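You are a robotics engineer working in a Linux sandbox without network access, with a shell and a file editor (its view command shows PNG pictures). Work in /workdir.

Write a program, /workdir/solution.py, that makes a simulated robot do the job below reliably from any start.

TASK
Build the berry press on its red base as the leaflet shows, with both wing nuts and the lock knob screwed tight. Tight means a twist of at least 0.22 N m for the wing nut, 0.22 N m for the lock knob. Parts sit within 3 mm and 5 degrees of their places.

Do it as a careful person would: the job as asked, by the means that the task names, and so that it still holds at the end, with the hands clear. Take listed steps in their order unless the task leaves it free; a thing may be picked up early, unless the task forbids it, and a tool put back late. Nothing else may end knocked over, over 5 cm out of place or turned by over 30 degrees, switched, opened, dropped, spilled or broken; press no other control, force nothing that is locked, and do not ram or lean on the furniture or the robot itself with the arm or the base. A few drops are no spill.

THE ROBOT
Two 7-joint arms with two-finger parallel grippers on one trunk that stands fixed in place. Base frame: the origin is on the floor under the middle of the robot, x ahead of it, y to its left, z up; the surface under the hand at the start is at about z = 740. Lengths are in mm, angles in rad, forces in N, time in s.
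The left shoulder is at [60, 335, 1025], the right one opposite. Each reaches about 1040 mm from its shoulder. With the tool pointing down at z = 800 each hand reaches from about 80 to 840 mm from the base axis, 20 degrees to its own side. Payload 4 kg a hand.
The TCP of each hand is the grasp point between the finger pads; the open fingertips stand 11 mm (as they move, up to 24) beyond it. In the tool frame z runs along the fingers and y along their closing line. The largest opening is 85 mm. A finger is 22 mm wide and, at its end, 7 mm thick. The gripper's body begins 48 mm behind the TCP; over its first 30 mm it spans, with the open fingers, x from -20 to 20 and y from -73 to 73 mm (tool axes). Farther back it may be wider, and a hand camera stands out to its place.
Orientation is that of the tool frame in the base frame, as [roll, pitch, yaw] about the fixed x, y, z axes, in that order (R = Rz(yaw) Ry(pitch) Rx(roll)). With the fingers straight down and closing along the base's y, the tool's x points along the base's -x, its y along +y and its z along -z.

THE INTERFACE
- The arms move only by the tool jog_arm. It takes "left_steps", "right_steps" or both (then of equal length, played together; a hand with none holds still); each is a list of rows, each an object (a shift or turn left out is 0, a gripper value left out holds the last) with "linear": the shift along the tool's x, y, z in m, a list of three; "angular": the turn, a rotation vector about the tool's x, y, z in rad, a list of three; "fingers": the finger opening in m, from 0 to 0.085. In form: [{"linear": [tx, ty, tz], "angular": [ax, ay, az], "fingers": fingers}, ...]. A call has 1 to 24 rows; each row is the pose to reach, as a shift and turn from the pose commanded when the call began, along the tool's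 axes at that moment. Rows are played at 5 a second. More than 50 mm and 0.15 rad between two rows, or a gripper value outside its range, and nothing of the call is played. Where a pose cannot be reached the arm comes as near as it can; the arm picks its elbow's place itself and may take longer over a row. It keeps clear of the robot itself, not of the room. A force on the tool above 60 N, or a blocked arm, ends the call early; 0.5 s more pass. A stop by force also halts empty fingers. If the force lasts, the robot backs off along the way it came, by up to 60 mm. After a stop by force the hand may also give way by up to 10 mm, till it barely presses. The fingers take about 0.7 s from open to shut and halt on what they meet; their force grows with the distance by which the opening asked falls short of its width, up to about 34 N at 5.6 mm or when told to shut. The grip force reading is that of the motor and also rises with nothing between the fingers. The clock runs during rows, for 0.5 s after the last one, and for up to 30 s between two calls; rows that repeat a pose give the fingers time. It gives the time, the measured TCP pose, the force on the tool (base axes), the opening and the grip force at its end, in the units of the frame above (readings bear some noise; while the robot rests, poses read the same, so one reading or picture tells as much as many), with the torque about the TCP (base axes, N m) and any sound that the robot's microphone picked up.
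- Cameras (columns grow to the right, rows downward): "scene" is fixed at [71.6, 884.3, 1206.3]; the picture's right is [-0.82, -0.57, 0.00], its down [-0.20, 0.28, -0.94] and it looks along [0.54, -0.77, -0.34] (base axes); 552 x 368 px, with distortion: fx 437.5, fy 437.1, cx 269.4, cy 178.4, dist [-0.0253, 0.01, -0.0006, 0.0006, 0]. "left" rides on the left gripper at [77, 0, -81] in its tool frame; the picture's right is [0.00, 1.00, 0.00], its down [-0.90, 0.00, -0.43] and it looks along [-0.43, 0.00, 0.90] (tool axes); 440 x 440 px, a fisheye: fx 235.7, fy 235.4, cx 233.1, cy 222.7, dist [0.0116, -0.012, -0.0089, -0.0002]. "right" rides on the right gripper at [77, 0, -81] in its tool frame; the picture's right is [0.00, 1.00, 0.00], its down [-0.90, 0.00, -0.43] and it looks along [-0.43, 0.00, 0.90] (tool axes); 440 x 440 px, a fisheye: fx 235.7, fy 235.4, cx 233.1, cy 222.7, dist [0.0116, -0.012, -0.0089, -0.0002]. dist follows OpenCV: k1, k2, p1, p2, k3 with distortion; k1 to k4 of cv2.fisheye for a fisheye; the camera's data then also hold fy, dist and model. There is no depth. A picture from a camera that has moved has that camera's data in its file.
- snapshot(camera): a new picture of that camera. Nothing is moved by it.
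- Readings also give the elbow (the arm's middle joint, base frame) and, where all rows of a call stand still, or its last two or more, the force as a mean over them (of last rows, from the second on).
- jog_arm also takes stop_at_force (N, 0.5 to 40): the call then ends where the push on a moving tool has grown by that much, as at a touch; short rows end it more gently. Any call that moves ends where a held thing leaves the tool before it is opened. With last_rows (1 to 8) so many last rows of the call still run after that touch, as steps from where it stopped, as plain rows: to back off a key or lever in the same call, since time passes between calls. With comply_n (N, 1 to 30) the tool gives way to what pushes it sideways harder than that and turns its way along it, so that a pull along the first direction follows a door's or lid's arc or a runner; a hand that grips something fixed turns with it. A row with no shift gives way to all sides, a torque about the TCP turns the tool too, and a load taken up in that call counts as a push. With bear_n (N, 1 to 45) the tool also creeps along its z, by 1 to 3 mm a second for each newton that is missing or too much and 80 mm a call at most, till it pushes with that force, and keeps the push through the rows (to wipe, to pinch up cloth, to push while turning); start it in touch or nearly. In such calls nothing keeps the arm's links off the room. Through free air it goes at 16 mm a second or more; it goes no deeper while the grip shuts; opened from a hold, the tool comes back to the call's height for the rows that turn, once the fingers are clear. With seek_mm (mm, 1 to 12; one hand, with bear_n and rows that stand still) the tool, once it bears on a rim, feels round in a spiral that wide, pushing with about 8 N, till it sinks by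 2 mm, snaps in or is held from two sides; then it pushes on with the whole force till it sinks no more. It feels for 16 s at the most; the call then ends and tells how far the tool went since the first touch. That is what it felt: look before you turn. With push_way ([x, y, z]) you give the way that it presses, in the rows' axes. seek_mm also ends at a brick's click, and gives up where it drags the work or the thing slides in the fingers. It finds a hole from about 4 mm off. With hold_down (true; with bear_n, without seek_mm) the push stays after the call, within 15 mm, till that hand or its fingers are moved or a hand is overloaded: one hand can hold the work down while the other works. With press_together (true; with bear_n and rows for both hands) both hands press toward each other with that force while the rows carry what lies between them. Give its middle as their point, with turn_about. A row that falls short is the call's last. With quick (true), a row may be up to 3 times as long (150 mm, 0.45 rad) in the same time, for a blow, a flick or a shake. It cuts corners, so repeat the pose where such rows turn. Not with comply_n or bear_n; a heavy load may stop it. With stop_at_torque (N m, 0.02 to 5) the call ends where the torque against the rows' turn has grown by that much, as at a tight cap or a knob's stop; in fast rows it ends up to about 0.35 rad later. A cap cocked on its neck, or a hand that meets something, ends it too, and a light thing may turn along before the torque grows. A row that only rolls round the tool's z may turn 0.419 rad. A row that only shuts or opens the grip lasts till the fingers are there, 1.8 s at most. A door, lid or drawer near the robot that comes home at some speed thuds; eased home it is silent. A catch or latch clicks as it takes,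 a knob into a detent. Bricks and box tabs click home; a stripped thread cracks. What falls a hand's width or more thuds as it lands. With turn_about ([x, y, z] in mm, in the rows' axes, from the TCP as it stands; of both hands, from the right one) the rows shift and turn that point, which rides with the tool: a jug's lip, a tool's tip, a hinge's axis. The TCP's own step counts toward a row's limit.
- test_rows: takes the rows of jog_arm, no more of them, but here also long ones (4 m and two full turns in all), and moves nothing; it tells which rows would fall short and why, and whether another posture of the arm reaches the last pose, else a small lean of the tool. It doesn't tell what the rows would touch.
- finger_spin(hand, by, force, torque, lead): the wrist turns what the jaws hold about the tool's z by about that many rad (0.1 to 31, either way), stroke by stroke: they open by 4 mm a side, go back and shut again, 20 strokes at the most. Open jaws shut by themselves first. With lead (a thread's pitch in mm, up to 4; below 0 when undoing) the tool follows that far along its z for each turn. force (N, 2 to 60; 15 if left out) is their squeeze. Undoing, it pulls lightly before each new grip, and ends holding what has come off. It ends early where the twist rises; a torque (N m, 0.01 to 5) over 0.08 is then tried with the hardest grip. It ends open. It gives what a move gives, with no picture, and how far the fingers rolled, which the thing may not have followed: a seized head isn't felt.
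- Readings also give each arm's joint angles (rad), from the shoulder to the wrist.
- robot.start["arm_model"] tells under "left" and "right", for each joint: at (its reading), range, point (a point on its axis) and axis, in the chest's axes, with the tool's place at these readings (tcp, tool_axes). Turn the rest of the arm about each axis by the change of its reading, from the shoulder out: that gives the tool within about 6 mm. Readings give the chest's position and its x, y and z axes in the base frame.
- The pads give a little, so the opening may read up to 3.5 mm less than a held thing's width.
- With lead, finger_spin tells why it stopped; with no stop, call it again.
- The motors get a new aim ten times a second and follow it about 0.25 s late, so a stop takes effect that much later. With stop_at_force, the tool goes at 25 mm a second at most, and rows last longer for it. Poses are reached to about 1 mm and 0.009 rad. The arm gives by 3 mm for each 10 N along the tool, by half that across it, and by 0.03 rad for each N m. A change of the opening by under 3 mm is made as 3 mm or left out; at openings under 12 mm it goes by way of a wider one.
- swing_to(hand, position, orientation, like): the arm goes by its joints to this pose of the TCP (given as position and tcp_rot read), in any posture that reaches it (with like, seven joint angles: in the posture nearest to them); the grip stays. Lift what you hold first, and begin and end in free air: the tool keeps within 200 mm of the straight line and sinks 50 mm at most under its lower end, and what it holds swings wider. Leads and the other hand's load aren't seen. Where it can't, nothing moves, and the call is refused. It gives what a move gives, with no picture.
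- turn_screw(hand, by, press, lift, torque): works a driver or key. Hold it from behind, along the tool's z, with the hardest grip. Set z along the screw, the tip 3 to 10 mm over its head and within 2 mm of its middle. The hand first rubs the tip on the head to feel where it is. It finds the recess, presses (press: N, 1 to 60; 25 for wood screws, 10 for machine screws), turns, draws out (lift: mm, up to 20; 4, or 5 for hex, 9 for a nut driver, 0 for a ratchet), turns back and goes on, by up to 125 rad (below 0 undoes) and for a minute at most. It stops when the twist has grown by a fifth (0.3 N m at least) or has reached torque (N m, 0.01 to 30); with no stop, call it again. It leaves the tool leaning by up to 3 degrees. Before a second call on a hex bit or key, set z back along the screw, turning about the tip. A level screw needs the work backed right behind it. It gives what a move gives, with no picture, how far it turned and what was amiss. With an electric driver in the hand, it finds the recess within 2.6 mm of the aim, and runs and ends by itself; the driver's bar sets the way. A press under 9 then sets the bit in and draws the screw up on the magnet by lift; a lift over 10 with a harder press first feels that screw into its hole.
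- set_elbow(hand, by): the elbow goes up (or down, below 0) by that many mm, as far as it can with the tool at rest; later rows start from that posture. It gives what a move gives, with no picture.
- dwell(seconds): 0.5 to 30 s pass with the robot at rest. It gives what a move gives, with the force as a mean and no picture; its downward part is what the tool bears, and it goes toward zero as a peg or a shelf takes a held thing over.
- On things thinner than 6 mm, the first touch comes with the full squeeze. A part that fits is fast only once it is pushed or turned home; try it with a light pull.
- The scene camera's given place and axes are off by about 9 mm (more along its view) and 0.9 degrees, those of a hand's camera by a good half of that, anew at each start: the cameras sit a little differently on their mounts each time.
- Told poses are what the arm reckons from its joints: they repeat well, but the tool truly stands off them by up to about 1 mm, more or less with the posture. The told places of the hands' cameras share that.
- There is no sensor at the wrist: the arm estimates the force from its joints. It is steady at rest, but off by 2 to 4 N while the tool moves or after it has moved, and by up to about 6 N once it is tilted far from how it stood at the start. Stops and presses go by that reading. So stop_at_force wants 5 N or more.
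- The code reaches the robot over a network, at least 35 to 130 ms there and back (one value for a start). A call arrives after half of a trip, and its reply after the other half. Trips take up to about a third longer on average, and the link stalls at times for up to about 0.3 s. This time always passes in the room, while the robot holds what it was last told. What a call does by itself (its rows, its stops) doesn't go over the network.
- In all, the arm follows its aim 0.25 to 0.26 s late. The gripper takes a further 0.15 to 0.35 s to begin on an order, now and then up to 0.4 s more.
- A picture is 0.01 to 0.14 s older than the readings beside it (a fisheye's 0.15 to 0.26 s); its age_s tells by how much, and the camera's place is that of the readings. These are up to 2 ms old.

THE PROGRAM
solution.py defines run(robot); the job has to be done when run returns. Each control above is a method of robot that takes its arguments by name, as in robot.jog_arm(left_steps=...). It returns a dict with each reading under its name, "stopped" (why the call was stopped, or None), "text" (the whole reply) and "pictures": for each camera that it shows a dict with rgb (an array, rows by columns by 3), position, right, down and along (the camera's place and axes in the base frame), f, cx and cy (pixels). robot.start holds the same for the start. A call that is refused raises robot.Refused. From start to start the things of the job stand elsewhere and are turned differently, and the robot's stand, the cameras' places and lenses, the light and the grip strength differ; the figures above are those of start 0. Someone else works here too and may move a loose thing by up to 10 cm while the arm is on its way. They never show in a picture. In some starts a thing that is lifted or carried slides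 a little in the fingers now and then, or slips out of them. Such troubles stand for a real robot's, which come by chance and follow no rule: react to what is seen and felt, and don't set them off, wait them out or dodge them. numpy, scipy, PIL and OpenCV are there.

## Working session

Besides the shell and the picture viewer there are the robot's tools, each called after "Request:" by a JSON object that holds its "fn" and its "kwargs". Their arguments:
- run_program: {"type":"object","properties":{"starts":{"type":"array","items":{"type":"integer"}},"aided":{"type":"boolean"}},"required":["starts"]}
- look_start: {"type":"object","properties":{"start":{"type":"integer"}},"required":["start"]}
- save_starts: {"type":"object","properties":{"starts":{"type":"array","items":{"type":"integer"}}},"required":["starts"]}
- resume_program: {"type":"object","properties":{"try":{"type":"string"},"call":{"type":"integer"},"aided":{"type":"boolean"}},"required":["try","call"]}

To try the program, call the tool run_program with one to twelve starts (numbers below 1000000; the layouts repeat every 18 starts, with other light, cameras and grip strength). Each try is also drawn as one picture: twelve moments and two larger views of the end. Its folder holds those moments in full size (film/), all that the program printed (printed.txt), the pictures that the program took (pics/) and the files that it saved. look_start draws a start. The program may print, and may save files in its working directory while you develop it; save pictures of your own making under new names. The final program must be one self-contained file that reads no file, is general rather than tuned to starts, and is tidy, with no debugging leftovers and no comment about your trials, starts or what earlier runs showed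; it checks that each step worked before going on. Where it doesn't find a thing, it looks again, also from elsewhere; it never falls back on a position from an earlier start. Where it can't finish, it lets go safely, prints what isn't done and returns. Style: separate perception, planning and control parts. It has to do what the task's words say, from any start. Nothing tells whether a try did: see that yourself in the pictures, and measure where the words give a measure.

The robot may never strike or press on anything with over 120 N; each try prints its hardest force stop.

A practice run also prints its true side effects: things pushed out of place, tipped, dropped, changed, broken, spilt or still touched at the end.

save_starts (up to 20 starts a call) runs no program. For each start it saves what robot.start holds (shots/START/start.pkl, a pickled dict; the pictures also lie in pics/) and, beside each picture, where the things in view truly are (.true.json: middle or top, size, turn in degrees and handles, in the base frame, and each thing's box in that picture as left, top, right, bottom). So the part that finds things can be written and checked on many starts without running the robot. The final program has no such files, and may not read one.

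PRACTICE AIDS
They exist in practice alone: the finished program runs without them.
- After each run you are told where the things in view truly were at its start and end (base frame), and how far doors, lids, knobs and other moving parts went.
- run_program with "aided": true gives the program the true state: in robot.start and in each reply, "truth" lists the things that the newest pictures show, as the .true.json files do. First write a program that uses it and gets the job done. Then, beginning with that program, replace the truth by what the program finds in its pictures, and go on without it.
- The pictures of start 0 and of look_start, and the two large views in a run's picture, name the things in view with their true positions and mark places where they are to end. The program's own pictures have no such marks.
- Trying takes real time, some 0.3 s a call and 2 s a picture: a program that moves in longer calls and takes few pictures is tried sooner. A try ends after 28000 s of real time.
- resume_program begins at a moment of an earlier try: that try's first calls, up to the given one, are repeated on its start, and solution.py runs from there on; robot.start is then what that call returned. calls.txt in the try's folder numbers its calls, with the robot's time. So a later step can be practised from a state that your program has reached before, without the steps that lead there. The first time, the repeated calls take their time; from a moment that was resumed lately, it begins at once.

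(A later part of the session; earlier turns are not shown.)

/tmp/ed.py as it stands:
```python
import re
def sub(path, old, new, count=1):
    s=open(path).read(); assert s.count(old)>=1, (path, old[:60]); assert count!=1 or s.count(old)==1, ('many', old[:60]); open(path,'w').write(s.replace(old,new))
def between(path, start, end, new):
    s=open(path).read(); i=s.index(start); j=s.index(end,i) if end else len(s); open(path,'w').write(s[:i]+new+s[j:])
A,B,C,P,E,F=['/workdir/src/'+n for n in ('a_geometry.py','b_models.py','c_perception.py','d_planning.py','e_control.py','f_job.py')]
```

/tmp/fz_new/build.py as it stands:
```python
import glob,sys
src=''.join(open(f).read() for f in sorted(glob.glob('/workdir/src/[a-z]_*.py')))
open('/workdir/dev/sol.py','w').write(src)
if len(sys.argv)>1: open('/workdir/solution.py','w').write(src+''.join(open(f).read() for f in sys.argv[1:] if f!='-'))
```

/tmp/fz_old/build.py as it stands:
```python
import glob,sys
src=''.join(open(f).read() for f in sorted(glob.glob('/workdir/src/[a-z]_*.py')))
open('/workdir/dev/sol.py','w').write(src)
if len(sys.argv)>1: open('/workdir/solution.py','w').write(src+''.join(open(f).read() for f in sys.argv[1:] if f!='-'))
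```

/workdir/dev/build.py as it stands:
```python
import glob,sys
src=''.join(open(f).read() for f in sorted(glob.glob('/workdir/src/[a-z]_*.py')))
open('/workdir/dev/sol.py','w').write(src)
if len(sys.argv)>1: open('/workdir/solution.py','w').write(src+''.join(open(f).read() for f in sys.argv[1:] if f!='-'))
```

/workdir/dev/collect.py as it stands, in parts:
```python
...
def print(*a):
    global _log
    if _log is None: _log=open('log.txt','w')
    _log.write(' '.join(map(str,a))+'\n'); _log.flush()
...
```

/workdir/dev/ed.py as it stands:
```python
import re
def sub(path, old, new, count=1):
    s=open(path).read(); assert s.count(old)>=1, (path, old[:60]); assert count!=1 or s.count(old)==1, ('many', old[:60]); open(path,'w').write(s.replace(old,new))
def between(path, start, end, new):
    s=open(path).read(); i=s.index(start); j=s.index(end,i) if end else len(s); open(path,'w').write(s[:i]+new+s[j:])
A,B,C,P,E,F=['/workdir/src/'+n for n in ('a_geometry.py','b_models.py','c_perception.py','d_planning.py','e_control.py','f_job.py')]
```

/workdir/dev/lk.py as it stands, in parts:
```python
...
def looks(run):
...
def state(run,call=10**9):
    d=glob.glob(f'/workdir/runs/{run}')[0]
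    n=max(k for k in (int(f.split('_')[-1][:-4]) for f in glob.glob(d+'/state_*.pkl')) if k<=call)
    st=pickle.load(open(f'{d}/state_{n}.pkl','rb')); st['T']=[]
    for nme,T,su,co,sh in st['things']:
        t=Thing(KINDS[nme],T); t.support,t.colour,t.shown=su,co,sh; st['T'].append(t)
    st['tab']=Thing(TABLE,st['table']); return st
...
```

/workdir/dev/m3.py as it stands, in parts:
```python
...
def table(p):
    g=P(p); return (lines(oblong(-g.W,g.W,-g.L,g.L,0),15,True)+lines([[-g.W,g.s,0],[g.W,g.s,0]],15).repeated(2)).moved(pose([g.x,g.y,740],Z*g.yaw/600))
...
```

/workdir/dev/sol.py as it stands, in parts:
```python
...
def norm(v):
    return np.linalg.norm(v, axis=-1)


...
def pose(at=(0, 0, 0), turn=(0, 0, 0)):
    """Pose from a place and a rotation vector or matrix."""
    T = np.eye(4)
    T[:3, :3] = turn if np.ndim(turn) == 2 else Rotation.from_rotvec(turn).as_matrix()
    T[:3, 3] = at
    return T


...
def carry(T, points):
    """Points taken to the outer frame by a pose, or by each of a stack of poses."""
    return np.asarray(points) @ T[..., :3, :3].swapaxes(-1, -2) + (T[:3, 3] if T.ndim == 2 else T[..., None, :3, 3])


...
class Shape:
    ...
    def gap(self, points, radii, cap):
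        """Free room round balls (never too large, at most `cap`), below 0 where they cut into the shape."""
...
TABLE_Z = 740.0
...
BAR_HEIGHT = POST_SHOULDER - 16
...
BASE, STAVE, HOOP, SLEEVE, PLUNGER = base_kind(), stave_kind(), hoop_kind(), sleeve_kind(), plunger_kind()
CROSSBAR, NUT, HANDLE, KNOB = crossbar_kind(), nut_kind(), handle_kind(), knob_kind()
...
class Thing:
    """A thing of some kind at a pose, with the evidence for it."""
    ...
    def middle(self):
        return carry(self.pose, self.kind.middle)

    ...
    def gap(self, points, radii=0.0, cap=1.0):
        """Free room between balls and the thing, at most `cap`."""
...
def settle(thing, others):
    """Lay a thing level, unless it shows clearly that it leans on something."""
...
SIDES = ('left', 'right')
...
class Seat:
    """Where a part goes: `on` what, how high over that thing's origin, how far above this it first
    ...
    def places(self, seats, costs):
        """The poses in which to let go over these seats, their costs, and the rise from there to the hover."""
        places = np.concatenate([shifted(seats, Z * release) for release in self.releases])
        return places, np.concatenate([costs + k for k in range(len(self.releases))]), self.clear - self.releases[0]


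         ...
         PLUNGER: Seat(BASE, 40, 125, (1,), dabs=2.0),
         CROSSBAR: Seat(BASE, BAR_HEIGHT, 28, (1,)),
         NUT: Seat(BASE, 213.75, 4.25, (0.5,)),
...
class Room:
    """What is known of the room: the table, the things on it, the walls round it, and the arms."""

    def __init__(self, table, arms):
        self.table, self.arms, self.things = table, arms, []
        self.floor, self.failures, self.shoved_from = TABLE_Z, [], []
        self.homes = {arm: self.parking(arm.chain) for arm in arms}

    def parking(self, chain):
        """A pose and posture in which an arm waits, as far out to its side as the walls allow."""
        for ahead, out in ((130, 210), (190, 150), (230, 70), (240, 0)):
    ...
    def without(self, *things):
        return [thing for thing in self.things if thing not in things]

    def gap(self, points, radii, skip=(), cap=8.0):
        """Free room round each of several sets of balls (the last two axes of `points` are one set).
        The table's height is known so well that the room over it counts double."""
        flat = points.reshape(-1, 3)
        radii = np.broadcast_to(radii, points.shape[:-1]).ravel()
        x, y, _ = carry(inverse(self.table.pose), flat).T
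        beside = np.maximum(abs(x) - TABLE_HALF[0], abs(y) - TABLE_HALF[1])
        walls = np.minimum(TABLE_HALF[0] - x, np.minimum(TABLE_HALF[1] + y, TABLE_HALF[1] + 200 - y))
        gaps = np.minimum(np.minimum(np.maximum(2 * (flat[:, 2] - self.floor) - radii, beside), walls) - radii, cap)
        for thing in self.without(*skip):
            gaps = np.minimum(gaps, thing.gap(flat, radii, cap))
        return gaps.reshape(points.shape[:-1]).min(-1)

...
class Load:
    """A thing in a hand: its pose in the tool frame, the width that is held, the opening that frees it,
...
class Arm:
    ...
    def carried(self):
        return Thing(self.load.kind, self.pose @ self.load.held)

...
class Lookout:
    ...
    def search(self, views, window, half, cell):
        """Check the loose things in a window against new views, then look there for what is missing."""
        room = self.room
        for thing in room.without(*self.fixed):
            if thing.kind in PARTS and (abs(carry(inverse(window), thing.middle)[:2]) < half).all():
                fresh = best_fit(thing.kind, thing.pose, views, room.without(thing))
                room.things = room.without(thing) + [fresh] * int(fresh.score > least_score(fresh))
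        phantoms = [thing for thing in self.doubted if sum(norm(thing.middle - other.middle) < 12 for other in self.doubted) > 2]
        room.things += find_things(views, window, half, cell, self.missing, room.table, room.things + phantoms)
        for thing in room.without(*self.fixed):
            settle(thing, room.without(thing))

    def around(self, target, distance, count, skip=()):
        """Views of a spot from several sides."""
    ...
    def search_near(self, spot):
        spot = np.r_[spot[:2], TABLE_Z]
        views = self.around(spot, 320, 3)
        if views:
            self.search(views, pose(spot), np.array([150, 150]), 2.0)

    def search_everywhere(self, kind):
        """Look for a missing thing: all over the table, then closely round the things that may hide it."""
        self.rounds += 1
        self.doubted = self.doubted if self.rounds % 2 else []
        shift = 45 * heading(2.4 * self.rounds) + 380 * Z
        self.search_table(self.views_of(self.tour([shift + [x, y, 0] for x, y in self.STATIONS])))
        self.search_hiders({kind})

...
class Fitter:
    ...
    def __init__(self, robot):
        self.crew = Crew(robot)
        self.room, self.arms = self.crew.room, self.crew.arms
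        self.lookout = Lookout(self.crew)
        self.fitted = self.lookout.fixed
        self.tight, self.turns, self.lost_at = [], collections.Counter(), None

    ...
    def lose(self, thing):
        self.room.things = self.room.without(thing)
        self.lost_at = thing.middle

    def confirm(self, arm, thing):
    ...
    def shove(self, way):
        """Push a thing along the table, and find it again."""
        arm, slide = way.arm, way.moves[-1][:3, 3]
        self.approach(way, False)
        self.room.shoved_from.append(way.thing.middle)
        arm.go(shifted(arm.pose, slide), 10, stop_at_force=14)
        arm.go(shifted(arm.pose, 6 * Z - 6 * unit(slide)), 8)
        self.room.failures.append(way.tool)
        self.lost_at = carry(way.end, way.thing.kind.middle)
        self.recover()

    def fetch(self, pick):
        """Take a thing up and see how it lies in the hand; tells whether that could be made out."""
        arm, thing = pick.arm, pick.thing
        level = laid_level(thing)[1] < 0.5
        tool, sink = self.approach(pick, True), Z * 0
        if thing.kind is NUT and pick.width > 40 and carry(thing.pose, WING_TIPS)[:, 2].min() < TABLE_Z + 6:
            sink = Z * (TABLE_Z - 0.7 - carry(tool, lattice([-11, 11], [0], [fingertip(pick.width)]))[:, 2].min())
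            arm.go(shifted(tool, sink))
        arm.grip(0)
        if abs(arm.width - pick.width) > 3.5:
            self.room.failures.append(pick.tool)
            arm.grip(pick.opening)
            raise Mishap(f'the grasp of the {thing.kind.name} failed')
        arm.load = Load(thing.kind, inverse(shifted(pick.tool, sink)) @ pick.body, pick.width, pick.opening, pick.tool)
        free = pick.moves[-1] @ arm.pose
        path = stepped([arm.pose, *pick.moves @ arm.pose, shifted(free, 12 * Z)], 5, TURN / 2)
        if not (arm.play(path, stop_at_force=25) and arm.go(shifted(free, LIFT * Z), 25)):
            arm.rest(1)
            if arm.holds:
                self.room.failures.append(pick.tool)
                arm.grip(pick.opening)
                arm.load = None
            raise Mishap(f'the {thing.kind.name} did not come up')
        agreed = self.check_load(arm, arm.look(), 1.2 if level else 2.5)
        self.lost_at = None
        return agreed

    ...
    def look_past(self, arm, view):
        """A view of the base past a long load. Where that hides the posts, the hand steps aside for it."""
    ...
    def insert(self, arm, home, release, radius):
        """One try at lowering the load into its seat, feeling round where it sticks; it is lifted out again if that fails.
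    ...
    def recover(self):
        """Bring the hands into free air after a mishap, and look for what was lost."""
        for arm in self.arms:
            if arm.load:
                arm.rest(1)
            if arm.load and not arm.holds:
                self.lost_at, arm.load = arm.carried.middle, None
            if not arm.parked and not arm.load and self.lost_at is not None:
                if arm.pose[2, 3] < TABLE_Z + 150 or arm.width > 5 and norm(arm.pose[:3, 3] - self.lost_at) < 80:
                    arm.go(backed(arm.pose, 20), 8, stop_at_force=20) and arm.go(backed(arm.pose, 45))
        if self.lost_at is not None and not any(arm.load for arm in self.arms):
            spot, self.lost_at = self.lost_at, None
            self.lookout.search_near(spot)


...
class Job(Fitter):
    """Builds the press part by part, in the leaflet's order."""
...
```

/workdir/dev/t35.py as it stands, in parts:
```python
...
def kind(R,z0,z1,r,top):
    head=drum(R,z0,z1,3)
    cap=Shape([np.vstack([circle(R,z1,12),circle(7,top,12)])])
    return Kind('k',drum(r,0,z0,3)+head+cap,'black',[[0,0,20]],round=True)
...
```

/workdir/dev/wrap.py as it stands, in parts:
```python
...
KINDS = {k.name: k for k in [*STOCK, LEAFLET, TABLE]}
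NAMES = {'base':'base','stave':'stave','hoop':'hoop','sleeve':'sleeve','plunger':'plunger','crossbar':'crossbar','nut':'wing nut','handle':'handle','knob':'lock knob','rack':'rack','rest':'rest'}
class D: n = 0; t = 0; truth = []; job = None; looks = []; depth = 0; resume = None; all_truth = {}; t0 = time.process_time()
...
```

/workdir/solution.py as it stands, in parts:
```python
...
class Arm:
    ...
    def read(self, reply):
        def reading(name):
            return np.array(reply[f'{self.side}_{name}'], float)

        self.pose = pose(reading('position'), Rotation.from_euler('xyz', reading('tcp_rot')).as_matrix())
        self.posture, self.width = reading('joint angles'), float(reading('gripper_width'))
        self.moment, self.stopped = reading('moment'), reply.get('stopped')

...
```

```bash
cd /workdir; grep -n "lost_at" src/*.py dev/wrap.py dev/dry.py | cut -c1-170; cat > /tmp/e4.py <<'E'
import sys; sys.path.insert(0,'dev')
from ed import *
sub(P,"CROSSBAR: Seat(BASE, BAR_HEIGHT, 28, (1,)),","CROSSBAR: Seat(BASE, BAR_HEIGHT, 28, (1,), dabs=1.2),")
sub(P,'''"""What is known of the room: the table, the things on it, the walls round it, and the arms."""''',
 '''"""What is known of the room: the table, the things on it, the walls round it, and the arms.
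    `unseen` are missing things that were last up on the press; the hands keep off their places."""''')
sub(P,"self.table, self.arms, self.things = table, arms, []","self.table, self.arms, self.things, self.unseen = table, arms, [], []")
sub(P,"""        for thing in self.without(*skip):
            gaps = np.minimum(gaps, thing.gap(flat, radii, cap))""","""        for thing in self.without(*skip) + self.unseen:
            gaps = np.minimum(gaps, thing.gap(flat, radii, cap))""")
sub(E,"""            settle(thing, room.without(thing))
""","""            settle(thing, room.without(thing))
        room.unseen = [thing for thing in room.unseen if thing.kind in self.missing]
""")
sub(E,'''    def search_everywhere(self, kind):''','''    def search_for(self, thing):
        """Look for a lost thing round where it was last. Up on the press it may well be there still."""
        if thing.middle[2] > TABLE_Z + 90 and all(norm(arm.pose[:3, 3] - thing.middle) > 80 for arm in self.arms):
            self.room.unseen.append(thing)
        self.search_near(thing.middle)

    def search_everywhere(self, kind):''')
sub(F,"self.tight, self.turns, self.lost_at = [],","self.tight, self.turns, self.lost = [],")
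sub(F,"        self.lost_at = thing.middle\n","        self.lost = thing\n")
sub(F,"self.lost_at = carry(way.end, way.thing.kind.middle)","self.lost = Thing(way.thing.kind, way.end)")
sub(F,"        self.lost_at = None\n        return agreed","        self.lost = None\n        return agreed")
sub(F,"self.lost_at, arm.load = arm.carried.middle, None","self.lost, arm.load = arm.carried, None")
sub(F,"if not arm.parked and not arm.load and self.lost_at is not None:","if self.lost and not arm.parked and not arm.load:")
sub(F,"norm(arm.pose[:3, 3] - self.lost_at) < 80","norm(arm.pose[:3, 3] - self.lost.middle) < 80")
sub(F,"""        if self.lost_at is not None and not any(arm.load for arm in self.arms):
            spot, self.lost_at = self.lost_at, None
            self.lookout.search_near(spot)
""","""        if self.lost and not any(arm.load for arm in self.arms):
            thing, self.lost = self.lost, None
            self.lookout.search_for(thing)
""")
E
python3 /tmp/e4.py; grep -n "lost_at" src/*.py; cd dev; python3 build.py; python3 unused.py; awk 'length>150{print FILENAME": "FNR}' ../src/*.py
cat > /tmp/lp.py <<'E'
import sys; sys.path.insert(0,'/workdir/dev')
from lk import *
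import warnings; warnings.simplefilter('ignore')
for g in ['029_start4062','029_start4067']:
    st=state(g); Ls=[L for L in looks(g) if L['load'] and L['load'][0]=='crossbar']
    base=next(t for t in Ls[0]['things'] if t.kind is BASE)
    L=next(L for L in Ls if norm((L['tool']@L['load'][1]-base.pose)[:2,3])<12)
    class R: start=st['start']
    J=Job(R); J.room.table.pose=st['table']; J.room.things=L['things']; arm=J.arms[SIDES.index(L['side'])]
    arm.pose=L['tool']; arm.width=10.0; arm.load=Load(CROSSBAR,L['load'][1],10,26,np.eye(4))
    arm.go=lambda T,*a,**k: print('go',(T-arm.pose)[:3,3].round(1),a,k); arm.look=lambda:'new view'
    print(g,J.look_past(arm,L['view']))
E
python3 /tmp/lp.py; (python3 dry.py 1 > /tmp/a.txt 2>&1 & python3 dry.py 16 > /tmp/b.txt 2>&1; wait); sed 's/stave:[^ ]* //g' /tmp/a.txt /tmp/b.txt | cut -c1-400
```

```text
src/f_job.py:23:        self.tight, self.turns, self.lost_at = [], collections.Counter(), None
src/f_job.py:37:        self.lost_at = thing.middle
src/f_job.py:78:        self.lost_at = carry(way.end, way.thing.kind.middle)
src/f_job.py:105:        self.lost_at = None
src/f_job.py:382:                self.lost_at, arm.load = arm.carried.middle, None
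src/f_job.py:383:            if not arm.parked and not arm.load and self.lost_at is not None:
src/f_job.py:384:                if arm.pose[2, 3] < TABLE_Z + 150 or arm.width > 5 and norm(arm.pose[:3, 3] - self.lost_at) < 80:
src/f_job.py:386:        if self.lost_at is not None and not any(arm.load for arm in self.arms):
src/f_job.py:387:            spot, self.lost_at = self.lost_at, None
once: ['__add__', '__bool__', '__getitem__', '__len__']
go [ 2.  45.  -0.1] (15,) {'stop_at_force': 15}
029_start4062 new view
029_start4067 <sol.View object at 0x7f2036147070>
1 shots 9 survey 36s total 675s cpu 71 swings 5 short 0 hoop:l0/w19/c0.2>0 leeve:r12/w5/c0.6>12 unger:r24/w31/c-0.2>24 ssbar:r25/w10/c-0.1>24 g nut:r0/w44/c3.5>90 TWl15 g nut:r0/w44/c4.1>90 TWr0 andle:r12/w23/c0.6>12  knob:l24/w29/c1.2>24 TWl12
16 shots 9 survey 31s total 733s cpu 109 swings 10 short 0 hoop:l0/w19/c0.2>0 leeve:l0/w5/c0.2>0 unger:l36/w31/c1.5>36 ssbar:l9/w10/c0.2>36 g nut:l16/w44/c12.7>16T g nut:l0/w44/c3.6>90 TWl0 SHOVE nut[865. 129.][-128.    0.]t34 g nut:l8/w44/c11.5>8T g nut:l0/w44/c3.6>90 TWl0 andle:l0/w23/c-0.1>0  knob:l12/w29/c0.0>12 TWl0
```

View /workdir/runs/035_start4203/film.png

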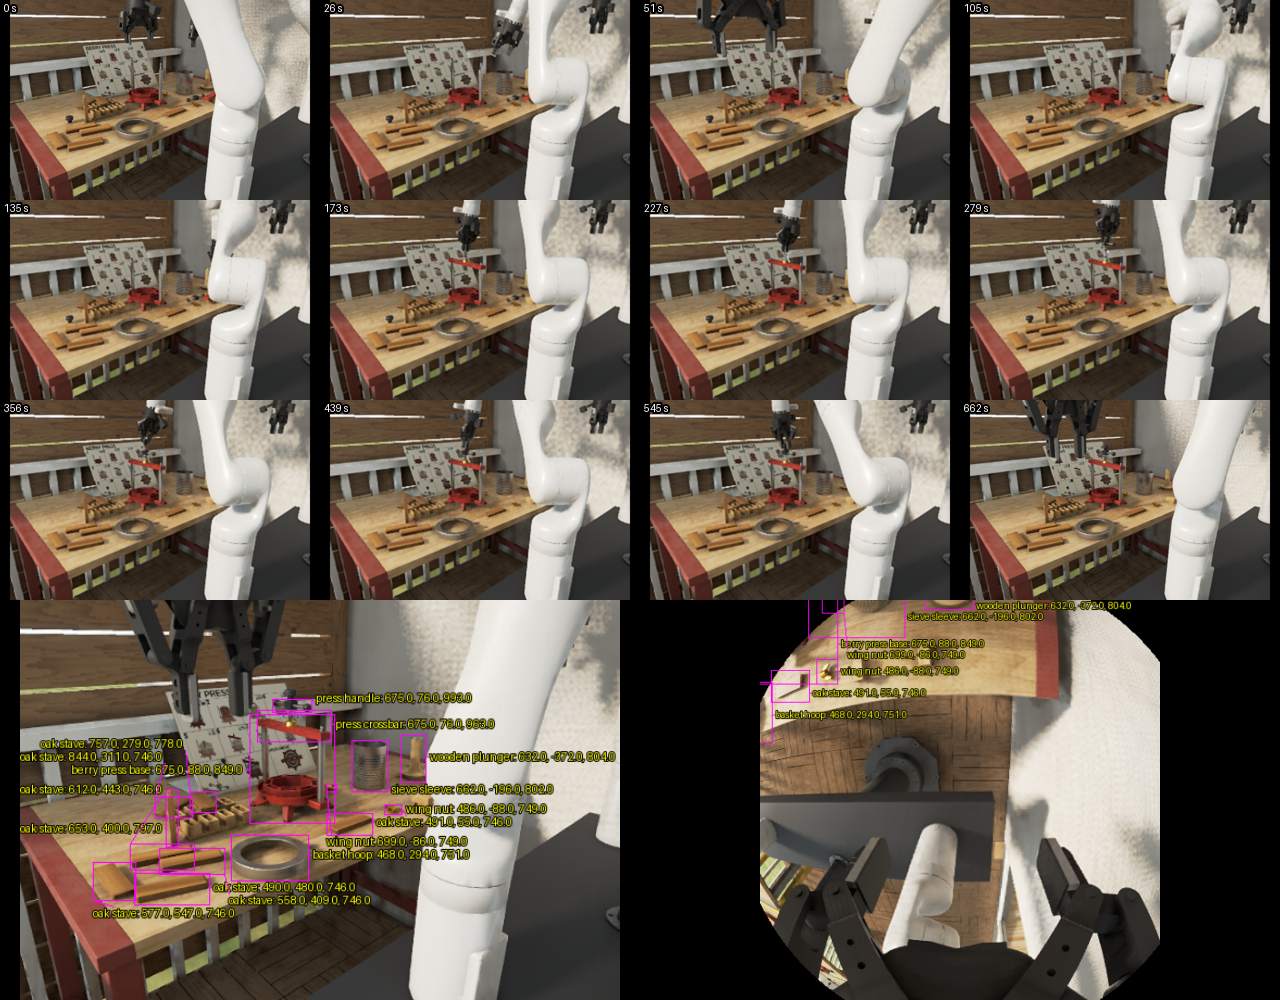

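```bash
cd /workdir; python3 dev/build.py -; cp solution.py dev/solution_v12.py; python3 -c "
import ast; ast.parse(open('solution.py').read())"; wc -l solution.py; grep -n -i -E "open\(|pickle|import os|truth|debug|print\(" solution.py; md5sum solution.py
```

```text
2741 solution.py
1882:    def way_to_the_open(self, arm, width):
2083:        path = self.room.way_to_the_open(arm, width) if route is None else None
2740:        print(f'Stopped: {reason}. Not done:', ', '.join(f'{job.wanting(kind)} x {kind.name}' for kind in PARTS if job.wanting(kind)))
a2eae479eb274891994e068105544f37  solution.py
```

Request:
{"fn": "run_program", "kwargs": {"starts": [4085,4086,4087,4088,4089,4090,4091,4092,4093,4094,4095,4096]}}

```text
start 4085: the program ran to its end; ended at 1736 s after 976 calls; force stops 0; side effects: none; picture: runs/036_start4085/film.png
truly, at the start (base frame, mm): berry press base middle [528.0, -10.0, 849.0], turned -88.0 degrees; oak stave middle [809.0, 150.0, 746.0], turned 69.0 degrees; oak stave middle [699.0, 14.0, 746.0], turned -74.0 degrees; oak stave middle [500.0, 437.0, 746.0], turned 107.0 degrees; oak stave middle [848.0, 373.0, 746.0], turned 80.0 degrees; oak stave middle [689.0, 18.0, 758.0], turned -82.0 degrees; oak stave middle [676.0, 137.0, 746.0], turned -145.0 degrees; oak stave middle [567.0, 337.0, 746.0], turned -110.0 degrees; oak stave middle [648.0, 372.0, 753.0], turned -94.0 degrees; basket hoop middle [501.0, 213.0, 751.0], turned -95.0 degrees; sieve sleeve middle [755.0, -197.0, 802.0], turned 30.0 degrees; wooden plunger middle [775.0, -469.0, 804.0], turned 22.0 degrees; press crossbar middle [521.0, -314.0, 789.0], turned 13.0 degrees; press handle middle [799.0, 4.0, 749.0], turned -100.0 degrees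; wing nut middle [750.0, -372.0, 749.0], turned 99.0 degrees; wing nut middle [542.0, -551.0, 749.0], turned 90.0 degrees
truly, at the end (base frame, mm): berry press base middle [528.0, -10.0, 849.0], turned -88.0 degrees; oak stave middle [541.0, -67.0, 837.0], turned 92.0 degrees; oak stave middle [537.0, 47.0, 837.0], turned -88.0 degrees; oak stave middle [482.0, -12.0, 837.0], turned 2.0 degrees; oak stave middle [497.0, 29.0, 837.0], turned -43.0 degrees; oak stave middle [597.0, -7.0, 837.0], turned 2.0 degrees; oak stave middle [578.0, 32.0, 837.0], turned 47.0 degrees; oak stave middle [581.0, -49.0, 837.0], turned 137.0 degrees; oak stave middle [500.0, -51.0, 837.0], turned 47.0 degrees; basket hoop middle [539.0, -11.0, 886.0], turned -19.0 degrees; sieve sleeve middle [540.0, -11.0, 842.0], turned 112.0 degrees; wooden plunger middle [540.0, -10.0, 844.0], turned 74.0 degrees; press crossbar middle [540.0, -10.0, 963.0], turned -88.0 degrees; press handle middle [540.0, -10.0, 993.0], turned -88.0 degrees; wing nut middle [543.0, -116.0, 958.0], turned 132.0 degrees; wing nut middle [535.0, 96.0, 958.0], turned 97.0 degrees

start 4086: the program ran to its end; ended at 1659 s after 955 calls; force stops 0; side effects: none; picture: runs/036_start4086/film.png
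truly, at the start (base frame, mm): berry press base middle [619.0, 11.0, 849.0], turned -88.0 degrees; oak stave middle [621.0, 185.0, 746.0], turned 109.0 degrees; oak stave middle [579.0, 440.0, 746.0], turned 46.0 degrees; oak stave middle [458.0, 89.0, 746.0], turned -40.0 degrees; oak stave middle [780.0, 59.0, 746.0], turned 141.0 degrees; oak stave middle [660.0, 477.0, 797.0], turned -85.0 degrees; oak stave middle [728.0, 405.0, 751.0], turned -90.0 degrees; oak stave middle [823.0, 216.0, 746.0], turned 47.0 degrees; oak stave middle [888.0, 408.0, 746.0], turned -43.0 degrees; basket hoop middle [514.0, 274.0, 751.0], turned -76.0 degrees; sieve sleeve middle [767.0, -182.0, 802.0], turned 173.0 degrees; wooden plunger middle [833.0, -310.0, 804.0], turned -80.0 degrees; press crossbar middle [516.0, -372.0, 789.0], turned 71.0 degrees; press handle middle [628.0, -238.0, 749.0], turned -82.0 degrees; wing nut middle [725.0, -383.0, 749.0], turned 160.0 degrees; wing nut middle [755.0, -456.0, 749.0], turned 52.0 degrees
truly, at the end (base frame, mm): berry press base middle [619.0, 11.0, 849.0], turned -88.0 degrees; oak stave middle [669.0, 53.0, 837.0], turned -133.0 degrees; oak stave middle [591.0, -30.0, 837.0], turned 47.0 degrees; oak stave middle [687.0, 13.0, 837.0], turned 2.0 degrees; oak stave middle [588.0, 51.0, 837.0], turned -43.0 degrees; oak stave middle [632.0, -45.0, 837.0], turned -88.0 degrees; oak stave middle [629.0, 69.0, 837.0], turned -89.0 degrees; oak stave middle [671.0, -28.0, 837.0], turned -44.0 degrees; oak stave middle [573.0, 10.0, 837.0], turned 2.0 degrees; basket hoop middle [630.0, 10.0, 886.0], turned -134.0 degrees; sieve sleeve middle [630.0, 11.0, 842.0], turned -173.0 degrees; wooden plunger middle [629.0,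 12.0, 844.0], turned -49.0 degrees; press crossbar middle [630.0, 12.0, 963.0], turned -88.0 degrees; press handle middle [630.0, 12.0, 993.0], turned -88.0 degrees; wing nut middle [627.0, 118.0, 958.0], turned 91.0 degrees; wing nut middle [633.0, -94.0, 958.0], turned -89.0 degrees

start 4087: the program ran to its end; ended at 1706 s after 982 calls; force stops 0; side effects: none; picture: runs/036_start4087/film.png
truly, at the start (base frame, mm): berry press base middle [628.0, 2.0, 849.0], turned 0.0 degrees; oak stave middle [430.0, 110.0, 746.0], turned -19.0 degrees; oak stave middle [592.0, 162.0, 746.0], turned 99.0 degrees; oak stave middle [466.0, 455.0, 746.0], turned -45.0 degrees; oak stave middle [558.0, 229.0, 769.0], turned 179.0 degrees; oak stave middle [785.0, 186.0, 746.0], turned 125.0 degrees; oak stave middle [775.0, 441.0, 746.0], turned -149.0 degrees; oak stave middle [623.0, 539.0, 746.0], turned 49.0 degrees; oak stave middle [593.0, 419.0, 746.0], turned 85.0 degrees; basket hoop middle [526.0, 283.0, 751.0], turned -91.0 degrees; sieve sleeve middle [752.0, -161.0, 802.0], turned 92.0 degrees; wooden plunger middle [839.0, -323.0, 804.0], turned 46.0 degrees; press crossbar middle [470.0, -216.0, 797.0], turned -89.0 degrees; press handle middle [604.0, -235.0, 749.0], turned -62.0 degrees; wing nut middle [727.0, -352.0, 749.0], turned -25.0 degrees; wing nut middle [589.0, -378.0, 749.0], turned 123.0 degrees
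truly, at the end (base frame, mm): berry press base middle [628.0, 2.0, 849.0], turned 0.0 degrees; oak stave middle [571.0, 13.0, 837.0], turned 0.0 degrees; oak stave middle [668.0, 54.0, 837.0], turned 44.0 degrees; oak stave middle [588.0, -27.0, 837.0], turned 45.0 degrees; oak stave middle [628.0, -44.0, 837.0], turned -90.0 degrees; oak stave middle [668.0, -27.0, 837.0], turned -45.0 degrees; oak stave middle [628.0, 70.0, 837.0], turned -90.0 degrees; oak stave middle [587.0, 53.0, 837.0], turned 135.0 degrees; oak stave middle [684.0, 13.0, 837.0], turned -180.0 degrees; basket hoop middle [627.0, 14.0, 886.0], turned -179.0 degrees; sieve sleeve middle [627.0, 13.0, 842.0], turned 122.0 degrees; wooden plunger middle [629.0, 13.0, 844.0], turned 78.0 degrees; press crossbar middle [628.0, 12.0, 963.0], turned -180.0 degrees; press handle middle [628.0, 13.0, 993.0], turned -179.0 degrees; wing nut middle [522.0, 13.0, 958.0], turned 158.0 degrees; wing nut middle [734.0, 14.0, 958.0], turned 61.0 degrees

start 4088: the program ran to its end; ended at 1614 s after 913 calls; force stops 0; side effects: none; picture: runs/036_start4088/film.png
truly, at the start (base frame, mm): berry press base middle [613.0, 20.0, 849.0], turned -90.0 degrees; oak stave middle [419.0, 325.0, 746.0], turned -33.0 degrees; oak stave middle [488.0, 455.0, 746.0], turned -27.0 degrees; oak stave middle [406.0, 127.0, 746.0], turned -1.0 degrees; oak stave middle [592.0, 420.0, 746.0], turned 47.0 degrees; oak stave middle [831.0, 390.0, 746.0], turned 163.0 degrees; oak stave middle [624.0, 569.0, 746.0], turned 92.0 degrees; oak stave middle [475.0, 144.0, 746.0], turned -107.0 degrees; oak stave middle [493.0, 374.0, 746.0], turned -66.0 degrees; basket hoop middle [520.0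, 270.0, 751.0], turned -90.0 degrees; sieve sleeve middle [783.0, -80.0, 802.0], turned 93.0 degrees; wooden plunger middle [763.0, -339.0, 804.0], turned 49.0 degrees; press crossbar middle [452.0, -394.0, 797.0], turned 92.0 degrees; press handle middle [620.0, -199.0, 749.0], turned -83.0 degrees; wing nut middle [613.0, -328.0, 749.0], turned 34.0 degrees; wing nut middle [541.0, -339.0, 749.0], turned -148.0 degrees
truly, at the end (base frame, mm): berry press base middle [613.0, 20.0, 849.0], turned -90.0 degrees; oak stave middle [585.0, 60.0, 837.0], turned -45.0 degrees; oak stave middle [625.0, -37.0, 837.0], turned 90.0 degrees; oak stave middle [625.0, 77.0, 837.0], turned -90.0 degrees; oak stave middle [666.0, 60.0, 837.0], turned 45.0 degrees; oak stave middle [665.0, -20.0, 837.0], turned 135.0 degrees; oak stave middle [585.0, -20.0, 837.0], turned -135.0 degrees; oak stave middle [682.0, 20.0, 837.0], turned 0.0 degrees; oak stave middle [568.0, 20.0, 837.0], turned 0.0 degrees; basket hoop middle [624.0, 20.0, 886.0], turned -30.0 degrees; sieve sleeve middle [625.0, 20.0, 842.0], turned 96.0 degrees; wooden plunger middle [625.0, 20.0, 844.0], turned 79.0 degrees; press crossbar middle [624.0, 20.0, 963.0], turned -90.0 degrees; press handle middle [625.0, 20.0, 993.0], turned -90.0 degrees; wing nut middle [625.0, 126.0, 958.0], turned 82.0 degrees; wing nut middle [625.0, -86.0, 958.0], turned 130.0 degrees

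start 4089: the program ran to its end; ended at 1738 s after 959 calls; force stops 0; side effects: none; picture: runs/036_start4089/film.png
truly, at the start (base frame, mm): berry press base middle [613.0, -30.0, 849.0], turned -90.0 degrees; oak stave middle [604.0, 462.0, 746.0], turned 118.0 degrees; oak stave middle [490.0, 353.0, 746.0], turned 74.0 degrees; oak stave middle [439.0, 43.0, 746.0], turned 108.0 degrees; oak stave middle [850.0, 302.0, 746.0], turned 160.0 degrees; oak stave middle [754.0, 46.0, 746.0], turned -139.0 degrees; oak stave middle [659.0, 135.0, 751.0], turned 90.0 degrees; oak stave middle [740.0, -47.0, 746.0], turned -126.0 degrees; oak stave middle [487.0, -27.0, 746.0], turned 141.0 degrees; basket hoop middle [507.0, 198.0, 751.0], turned 90.0 degrees; sieve sleeve middle [869.0, -280.0, 802.0], turned -156.0 degrees; wooden plunger middle [720.0, -406.0, 804.0], turned -106.0 degrees; press crossbar middle [493.0, -312.0, 799.0], turned -88.0 degrees; press handle middle [582.0, -241.0, 749.0], turned -90.0 degrees; wing nut middle [700.0, -237.0, 749.0], turned -33.0 degrees; wing nut middle [640.0, -314.0, 749.0], turned -31.0 degrees
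truly, at the end (base frame, mm): berry press base middle [614.0, -30.0, 849.0], turned -90.0 degrees; oak stave middle [585.0, -71.0, 837.0], turned 44.0 degrees; oak stave middle [682.0, -30.0, 837.0], turned 0.0 degrees; oak stave middle [665.0, 10.0, 837.0], turned 45.0 degrees; oak stave middle [625.0, -87.0, 837.0], turned 90.0 degrees; oak stave middle [568.0, -30.0, 837.0], turned 180.0 degrees; oak stave middle [585.0, 10.0, 837.0], turned -45.0 degrees; oak stave middle [625.0, 27.0, 837.0], turned -91.0 degrees; basket hoop middle [625.0, -29.0, 886.0], turned -105.0 degrees; sieve sleeve middle [625.0, -30.0, 842.0], turned -150.0 degrees; wooden plunger middle [625.0, -29.0, 844.0], turned -65.0 degrees; press crossbar middle [625.0, -31.0, 963.0], turned 90.0 degrees; press handle middle [625.0, -31.0, 993.0], turned -90.0 degrees; wing nut middle [625.0, -136.0, 958.0], turned 43.0 degrees; wing nut middle [625.0, 76.0, 958.0], turned 4.0 degrees; lock knob middle [625.0, -31.0, 1017.0], turned -39.0 degrees

start 4090: the program ran to its end; ended at 1775 s after 972 calls; force stops 0; side effects: none; picture: runs/036_start4090/film.png
truly, at the start (base frame, mm): berry press base middle [659.0, -105.0, 849.0], turned -95.0 degrees; oak stave middle [656.0, 321.0, 746.0], turned 141.0 degrees; oak stave middle [439.0, 24.0, 746.0], turned -56.0 degrees; oak stave middle [488.0, 403.0, 746.0], turned -138.0 degrees; oak stave middle [755.0, 41.0, 746.0], turned -72.0 degrees; oak stave middle [584.0, 389.0, 746.0], turned -10.0 degrees; oak stave middle [832.0, 199.0, 746.0], turned 82.0 degrees; oak stave middle [771.0, 361.0, 746.0], turned -108.0 degrees; oak stave middle [696.0, 76.0, 746.0], turned 97.0 degrees; basket hoop middle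 [502.0, 182.0, 751.0], turned -89.0 degrees; sieve sleeve middle [643.0, -334.0, 802.0], turned 100.0 degrees; wooden plunger middle [557.0, -485.0, 804.0], turned -84.0 degrees; press crossbar middle [449.0, -269.0, 792.0], turned -80.0 degrees; press handle middle [554.0, -586.0, 749.0], turned -169.0 degrees; wing nut middle [546.0, -355.0, 749.0], turned -61.0 degrees; wing nut middle [781.0, -359.0, 749.0], turned -83.0 degrees
truly, at the end (base frame, mm): berry press base middle [659.0, -104.0, 849.0], turned -95.0 degrees; oak stave middle [614.0, -100.0, 837.0], turned -5.0 degrees; oak stave middle [665.0, -162.0, 837.0], turned 85.0 degrees; oak stave middle [676.0, -49.0, 837.0], turned -95.0 degrees; oak stave middle [634.0, -62.0, 837.0], turned -50.0 degrees; oak stave middle [627.0, -142.0, 837.0], turned 40.0 degrees; oak stave middle [707.0, -149.0, 837.0], turned -51.0 degrees; oak stave middle [714.0, -69.0, 837.0], turned 40.0 degrees; oak stave middle [727.0, -111.0, 837.0], turned -5.0 degrees; basket hoop middle [670.0, -106.0, 886.0], turned -125.0 degrees; sieve sleeve middle [671.0, -105.0, 842.0], turned 147.0 degrees; wooden plunger middle [671.0, -105.0, 844.0], turned -44.0 degrees; press crossbar middle [670.0, -105.0, 963.0], turned 85.0 degrees; press handle middle [670.0, -105.0, 993.0], turned 85.0 degrees; wing nut middle [661.0, -211.0, 958.0], turned 37.0 degrees; wing nut middle [680.0, 0.0, 958.0], turned 36.0 degrees

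start 4091: the program ran to its end; ended at 1551 s after 863 calls; force stops 0; side effects: none; picture: runs/036_start4091/film.png
truly, at the start (base frame, mm): berry press base middle [574.0, -16.0, 849.0], turned 177.0 degrees; oak stave middle [699.0, 173.0, 746.0], turned 40.0 degrees; oak stave middle [744.0, 42.0, 746.0], turned 18.0 degrees; oak stave middle [632.0, 448.0, 746.0], turned -83.0 degrees; oak stave middle [876.0, 248.0, 746.0], turned 27.0 degrees; oak stave middle [583.0, 330.0, 760.0], turned 36.0 degrees; oak stave middle [723.0, 117.0, 746.0], turned -119.0 degrees; oak stave middle [618.0, 182.0, 746.0], turned 83.0 degrees; oak stave middle [746.0, -102.0, 746.0], turned 146.0 degrees; basket hoop middle [497.0, 269.0, 751.0], turned 171.0 degrees; sieve sleeve middle [762.0, -242.0, 802.0], turned 116.0 degrees; wooden plunger middle [666.0, -468.0, 804.0], turned -99.0 degrees; press crossbar middle [449.0, -275.0, 799.0], turned -82.0 degrees; press handle middle [631.0, -214.0, 749.0], turned -108.0 degrees; wing nut middle [655.0, -336.0, 749.0], turned 16.0 degrees; wing nut middle [536.0, -332.0, 749.0], turned 149.0 degrees
truly, at the end (base frame, mm): berry press base middle [574.0, -16.0, 849.0], turned 177.0 degrees; oak stave middle [531.0, -66.0, 837.0], turned 42.0 degrees; oak stave middle [576.0, 29.0, 837.0], turned -93.0 degrees; oak stave middle [611.0, -70.0, 837.0], turned -48.0 degrees; oak stave middle [616.0, 10.0, 837.0], turned 42.0 degrees; oak stave middle [630.0, -31.0, 837.0], turned 177.0 degrees; oak stave middle [516.0, -25.0, 837.0], turned -3.0 degrees; oak stave middle [535.0, 14.0, 837.0], turned -48.0 degrees; oak stave middle [571.0, -85.0, 837.0], turned 87.0 degrees; basket hoop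 middle [573.0, -26.0, 886.0], turned -132.0 degrees; sieve sleeve middle [573.0, -28.0, 842.0], turned 174.0 degrees; wooden plunger middle [573.0, -28.0, 844.0], turned -28.0 degrees; press crossbar middle [574.0, -28.0, 963.0], turned 177.0 degrees; press handle middle [574.0, -28.0, 993.0], turned -3.0 degrees; wing nut middle [679.0, -33.0, 958.0], turned 135.0 degrees; wing nut middle [468.0, -23.0, 958.0], turned 155.0 degrees

start 4092: the program ran to its end; ended at 1668 s after 959 calls; force stops 0; side effects: none; picture: runs/036_start4092/film.png
truly, at the start (base frame, mm): berry press base middle [664.0, -64.0, 849.0], turned 15.0 degrees; oak stave middle [851.0, 290.0, 746.0], turned -44.0 degrees; oak stave middle [554.0, 164.0, 763.0], turned 6.0 degrees; oak stave middle [718.0, 372.0, 746.0], turned 138.0 degrees; oak stave middle [623.0, 320.0, 797.0], turned -93.0 degrees; oak stave middle [542.0, 457.0, 746.0], turned 56.0 degrees; oak stave middle [830.0, 160.0, 746.0], turned -80.0 degrees; oak stave middle [756.0, 341.0, 754.0], turned -44.0 degrees; oak stave middle [813.0, 179.0, 758.0], turned 95.0 degrees; basket hoop middle [521.0, 159.0, 751.0], turned -94.0 degrees; sieve sleeve middle [721.0, -288.0, 802.0], turned -167.0 degrees; wooden plunger middle [778.0, -413.0, 804.0], turned -163.0 degrees; press crossbar middle [459.0, -246.0, 793.0], turned -99.0 degrees; press handle middle [592.0, -300.0, 749.0], turned 108.0 degrees; wing nut middle [540.0, -493.0, 749.0], turned -14.0 degrees; wing nut middle [726.0, -500.0, 749.0], turned -1.0 degrees
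truly, at the end (base frame, mm): berry press base middle [664.0, -64.0, 849.0], turned 15.0 degrees; oak stave middle [690.0, -3.0, 837.0], turned -120.0 degrees; oak stave middle [710.0, -81.0, 837.0], turned -30.0 degrees; oak stave middle [612.0, -24.0, 837.0], turned -30.0 degrees; oak stave middle [646.0, 2.0, 837.0], turned -75.0 degrees; oak stave middle [632.0, -101.0, 837.0], turned -120.0 degrees; oak stave middle [675.0, -108.0, 837.0], turned 104.0 degrees; oak stave middle [605.0, -67.0, 837.0], turned -165.0 degrees; oak stave middle [716.0, -38.0, 837.0], turned -165.0 degrees; basket hoop middle [661.0, -52.0, 886.0], turned -95.0 degrees; sieve sleeve middle [661.0, -53.0, 842.0], turned -129.0 degrees; wooden plunger middle [661.0, -52.0, 844.0], turned -137.0 degrees; press crossbar middle [660.0, -53.0, 963.0], turned -166.0 degrees; press handle middle [661.0, -52.0, 993.0], turned 14.0 degrees; wing nut middle [763.0, -26.0, 958.0], turned 150.0 degrees; lock knob middle [660.0, -53.0, 1017.0], turned -152.0 degrees

start 4093: the program ran to its end; ended at 1792 s after 1045 calls; force stops 0; side effects: none; picture: runs/036_start4093/film.png
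truly, at the start (base frame, mm): berry press base middle [614.0, 70.0, 849.0], turned -90.0 degrees; oak stave middle [649.0, 521.0, 746.0], turned 120.0 degrees; oak stave middle [760.0, 219.0, 760.0], turned -67.0 degrees; oak stave middle [702.0, 509.0, 746.0], turned -55.0 degrees; oak stave middle [560.0, 416.0, 758.0], turned 88.0 degrees; oak stave middle [743.0, 228.0, 751.0], turned 113.0 degrees; oak stave middle [433.0, 185.0, 746.0], turned -11.0 degrees; oak stave middle [800.0, 49.0, 746.0], turned -159.0 degrees; oak stave middle [457.0, 549.0, 746.0], turned -155.0 degrees; basket hoop middle [512.0, 312.0, 751.0], turned -91.0 degrees; sieve sleeve middle [710.0, -144.0, 802.0], turned -11.0 degrees; wooden plunger middle [699.0, -288.0, 804.0], turned 122.0 degrees; press crossbar middle [518.0, -232.0, 799.0], turned -92.0 degrees; press handle middle [813.0, -186.0, 749.0], turned 81.0 degrees; wing nut middle [446.0, -27.0, 749.0], turned 166.0 degrees; wing nut middle [583.0, -196.0, 749.0], turned 115.0 degrees
truly, at the end (base frame, mm): berry press base middle [613.0, 70.0, 849.0], turned -90.0 degrees; oak stave middle [625.0, 126.0, 837.0], turned -90.0 degrees; oak stave middle [682.0, 70.0, 837.0], turned -179.0 degrees; oak stave middle [665.0, 30.0, 837.0], turned 135.0 degrees; oak stave middle [585.0, 110.0, 837.0], turned -45.0 degrees; oak stave middle [585.0, 30.0, 837.0], turned 45.0 degrees; oak stave middle [625.0, 13.0, 837.0], turned 91.0 degrees; oak stave middle [568.0, 70.0, 837.0], turned 0.0 degrees; oak stave middle [665.0, 110.0, 837.0], turned 45.0 degrees; basket hoop middle [625.0, 69.0, 886.0], turned 119.0 degrees; sieve sleeve middle [624.0, 70.0, 842.0], turned -21.0 degrees; wooden plunger middle [625.0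, 71.0, 844.0], turned 168.0 degrees; press crossbar middle [624.0, 71.0, 963.0], turned 90.0 degrees; press handle middle [624.0, 70.0, 993.0], turned 90.0 degrees; wing nut middle [625.0, 176.0, 958.0], turned 33.0 degrees; wing nut middle [625.0, -36.0, 958.0], turned 131.0 degrees

start 4094: the program ran to its end; ended at 1715 s after 990 calls; force stops 0; side effects: none; picture: runs/036_start4094/film.png
truly, at the start (base frame, mm): berry press base middle [663.0, 70.0, 849.0], turned -90.0 degrees; oak stave middle [480.0, 499.0, 746.0], turned 61.0 degrees; oak stave middle [827.0, 489.0, 746.0], turned 157.0 degrees; oak stave middle [672.0, 331.0, 797.0], turned -161.0 degrees; oak stave middle [672.0, 241.0, 746.0], turned -96.0 degrees; oak stave middle [488.0, 424.0, 797.0], turned 45.0 degrees; oak stave middle [489.0, 175.0, 746.0], turned -130.0 degrees; oak stave middle [723.0, 515.0, 746.0], turned 94.0 degrees; oak stave middle [841.0, -82.0, 746.0], turned 151.0 degrees; basket hoop middle [570.0, 320.0, 751.0], turned -90.0 degrees; sieve sleeve middle [680.0, -157.0, 802.0], turned 19.0 degrees; wooden plunger middle [919.0, -238.0, 804.0], turned 157.0 degrees; press crossbar middle [717.0, -370.0, 789.0], turned 177.0 degrees; press handle middle [514.0, 18.0, 749.0], turned -73.0 degrees; wing nut middle [581.0, -146.0, 749.0], turned 94.0 degrees; wing nut middle [600.0, -294.0, 749.0], turned 146.0 degrees
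truly, at the end (base frame, mm): berry press base middle [663.0, 70.0, 849.0], turned -90.0 degrees; oak stave middle [635.0, 29.0, 837.0], turned 45.0 degrees; oak stave middle [715.0, 110.0, 837.0], turned -135.0 degrees; oak stave middle [675.0, 13.0, 837.0], turned 90.0 degrees; oak stave middle [732.0, 70.0, 837.0], turned 0.0 degrees; oak stave middle [634.0, 111.0, 837.0], turned 135.0 degrees; oak stave middle [675.0, 127.0, 837.0], turned -90.0 degrees; oak stave middle [618.0, 70.0, 837.0], turned 0.0 degrees; oak stave middle [715.0, 30.0, 837.0], turned 135.0 degrees; basket hoop middle [675.0, 71.0, 886.0], turned -124.0 degrees; sieve sleeve middle [675.0, 70.0, 842.0], turned 50.0 degrees; wooden plunger middle [675.0, 70.0, 844.0], turned 175.0 degrees; press crossbar middle [674.0, 71.0, 963.0], turned -90.0 degrees; press handle middle [675.0, 70.0, 993.0], turned -90.0 degrees; wing nut middle [675.0, 176.0, 958.0], turned 87.0 degrees; wing nut middle [675.0, -36.0, 958.0], turned 67.0 degrees

start 4095: the program ran to its end; ended at 1666 s after 927 calls; force stops 0; side effects: none; picture: runs/036_start4095/film.png
truly, at the start (base frame, mm): berry press base middle [675.0, 88.0, 849.0], turned -179.0 degrees; oak stave middle [490.0, 480.0, 746.0], turned 84.0 degrees; oak stave middle [577.0, 547.0, 746.0], turned -1.0 degrees; oak stave middle [491.0, 56.0, 746.0], turned 167.0 degrees; oak stave middle [653.0, 400.0, 797.0], turned 69.0 degrees; oak stave middle [558.0, 409.0, 746.0], turned -116.0 degrees; oak stave middle [612.0, 443.0, 746.0], turned 27.0 degrees; oak stave middle [843.0, 312.0, 746.0], turned 3.0 degrees; oak stave middle [756.0, 279.0, 778.0], turned 9.0 degrees; basket hoop middle [468.0, 294.0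, 751.0], turned -106.0 degrees; sieve sleeve middle [662.0, -196.0, 802.0], turned 93.0 degrees; wooden plunger middle [632.0, -372.0, 804.0], turned 93.0 degrees; press crossbar middle [475.0, -252.0, 799.0], turned -84.0 degrees; press handle middle [549.0, -163.0, 749.0], turned 88.0 degrees; wing nut middle [486.0, -88.0, 749.0], turned 14.0 degrees; wing nut middle [699.0, -86.0, 749.0], turned -41.0 degrees
truly, at the end (base frame, mm): berry press base middle [675.0, 88.0, 849.0], turned -179.0 degrees; oak stave middle [716.0, 37.0, 837.0], turned 136.0 degrees; oak stave middle [732.0, 77.0, 837.0], turned -179.0 degrees; oak stave middle [715.0, 117.0, 837.0], turned 46.0 degrees; oak stave middle [634.0, 116.0, 837.0], turned 136.0 degrees; oak stave middle [675.0, 133.0, 837.0], turned -89.0 degrees; oak stave middle [635.0, 35.0, 837.0], turned 46.0 degrees; oak stave middle [618.0, 76.0, 837.0], turned 1.0 degrees; oak stave middle [676.0, 19.0, 837.0], turned 91.0 degrees; basket hoop middle [676.0, 77.0, 886.0], turned -44.0 degrees; sieve sleeve middle [675.0, 76.0, 842.0], turned 123.0 degrees; wooden plunger middle [675.0, 76.0, 844.0], turned 124.0 degrees; press crossbar middle [675.0, 77.0, 963.0], turned 1.0 degrees; press handle middle [675.0, 76.0, 993.0], turned -179.0 degrees; wing nut middle [569.0, 75.0, 958.0], turned -59.0 degrees; wing nut middle [781.0, 77.0, 958.0], turned 134.0 degrees

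start 4096: the program ran to its end; ended at 1380 s after 800 calls; force stops 0; side effects: none; picture: runs/036_start4096/film.png
truly, at the start (base frame, mm): berry press base middle [429.0, -514.0, 849.0], turned -43.0 degrees; oak stave middle [880.0, -241.0, 797.0], turned 127.0 degrees; oak stave middle [774.0, -272.0, 751.0], turned -70.0 degrees; oak stave middle [680.0, -91.0, 746.0], turned -29.0 degrees; oak stave middle [798.0, -506.0, 746.0], turned 103.0 degrees; oak stave middle [604.0, -348.0, 746.0], turned -96.0 degrees; oak stave middle [466.0, -332.0, 746.0], turned -29.0 degrees; oak stave middle [646.0, -563.0, 746.0], turned 93.0 degrees; oak stave middle [907.0, -383.0, 746.0], turned -127.0 degrees; basket hoop middle [577.0, -253.0, 751.0], turned 57.0 degrees; sieve sleeve middle [365.0, -716.0, 802.0], turned -157.0 degrees; wooden plunger middle [383.0, -903.0, 804.0], turned -144.0 degrees; press crossbar middle [125.0, -777.0, 755.0], turned -153.0 degrees; press handle middle [562.0, -673.0, 749.0], turned -171.0 degrees; wing nut middle [465.0, -810.0, 749.0], turned -63.0 degrees; wing nut middle [193.0, -893.0, 749.0], turned 169.0 degrees
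truly, at the end (base frame, mm): berry press base middle [429.0, -514.0, 849.0], turned -43.0 degrees; oak stave middle [478.0, -545.0, 837.0], turned 137.0 degrees; oak stave middle [494.0, -504.0, 837.0], turned -178.0 degrees; oak stave middle [439.0, -563.0, 838.0], turned 92.0 degrees; oak stave middle [476.0, -464.0, 837.0], turned -133.0 degrees; oak stave middle [380.0, -508.0, 837.0], turned -178.0 degrees; oak stave middle [398.0, -548.0, 837.0], turned 47.0 degrees; oak stave middle [435.0, -449.0, 837.0], turned -88.0 degrees; oak stave middle [395.0, -467.0, 837.0], turned -43.0 degrees; basket hoop middle [437.0, -507.0, 887.0], turned -134.0 degrees; sieve sleeve middle [436.0, -507.0, 842.0], turned 173.0 degrees; wooden plunger middle [361.0, -769.0, 769.0], turned -176.0 degrees; press crossbar middle [125.0, -777.0, 755.0], turned -153.0 degrees; press handle middle [562.0, -673.0, 749.0], turned -171.0 degrees; wing nut middle [465.0, -810.0, 749.0], turned -63.0 degrees; wing nut middle [193.0, -893.0, 749.0], turned 169.0 degrees
Stopped: a plunger is nowhere to be seen. Not done: 1 x plunger, 1 x crossbar, 2 x wing nut, 1 x handle, 1 x lock knob
```

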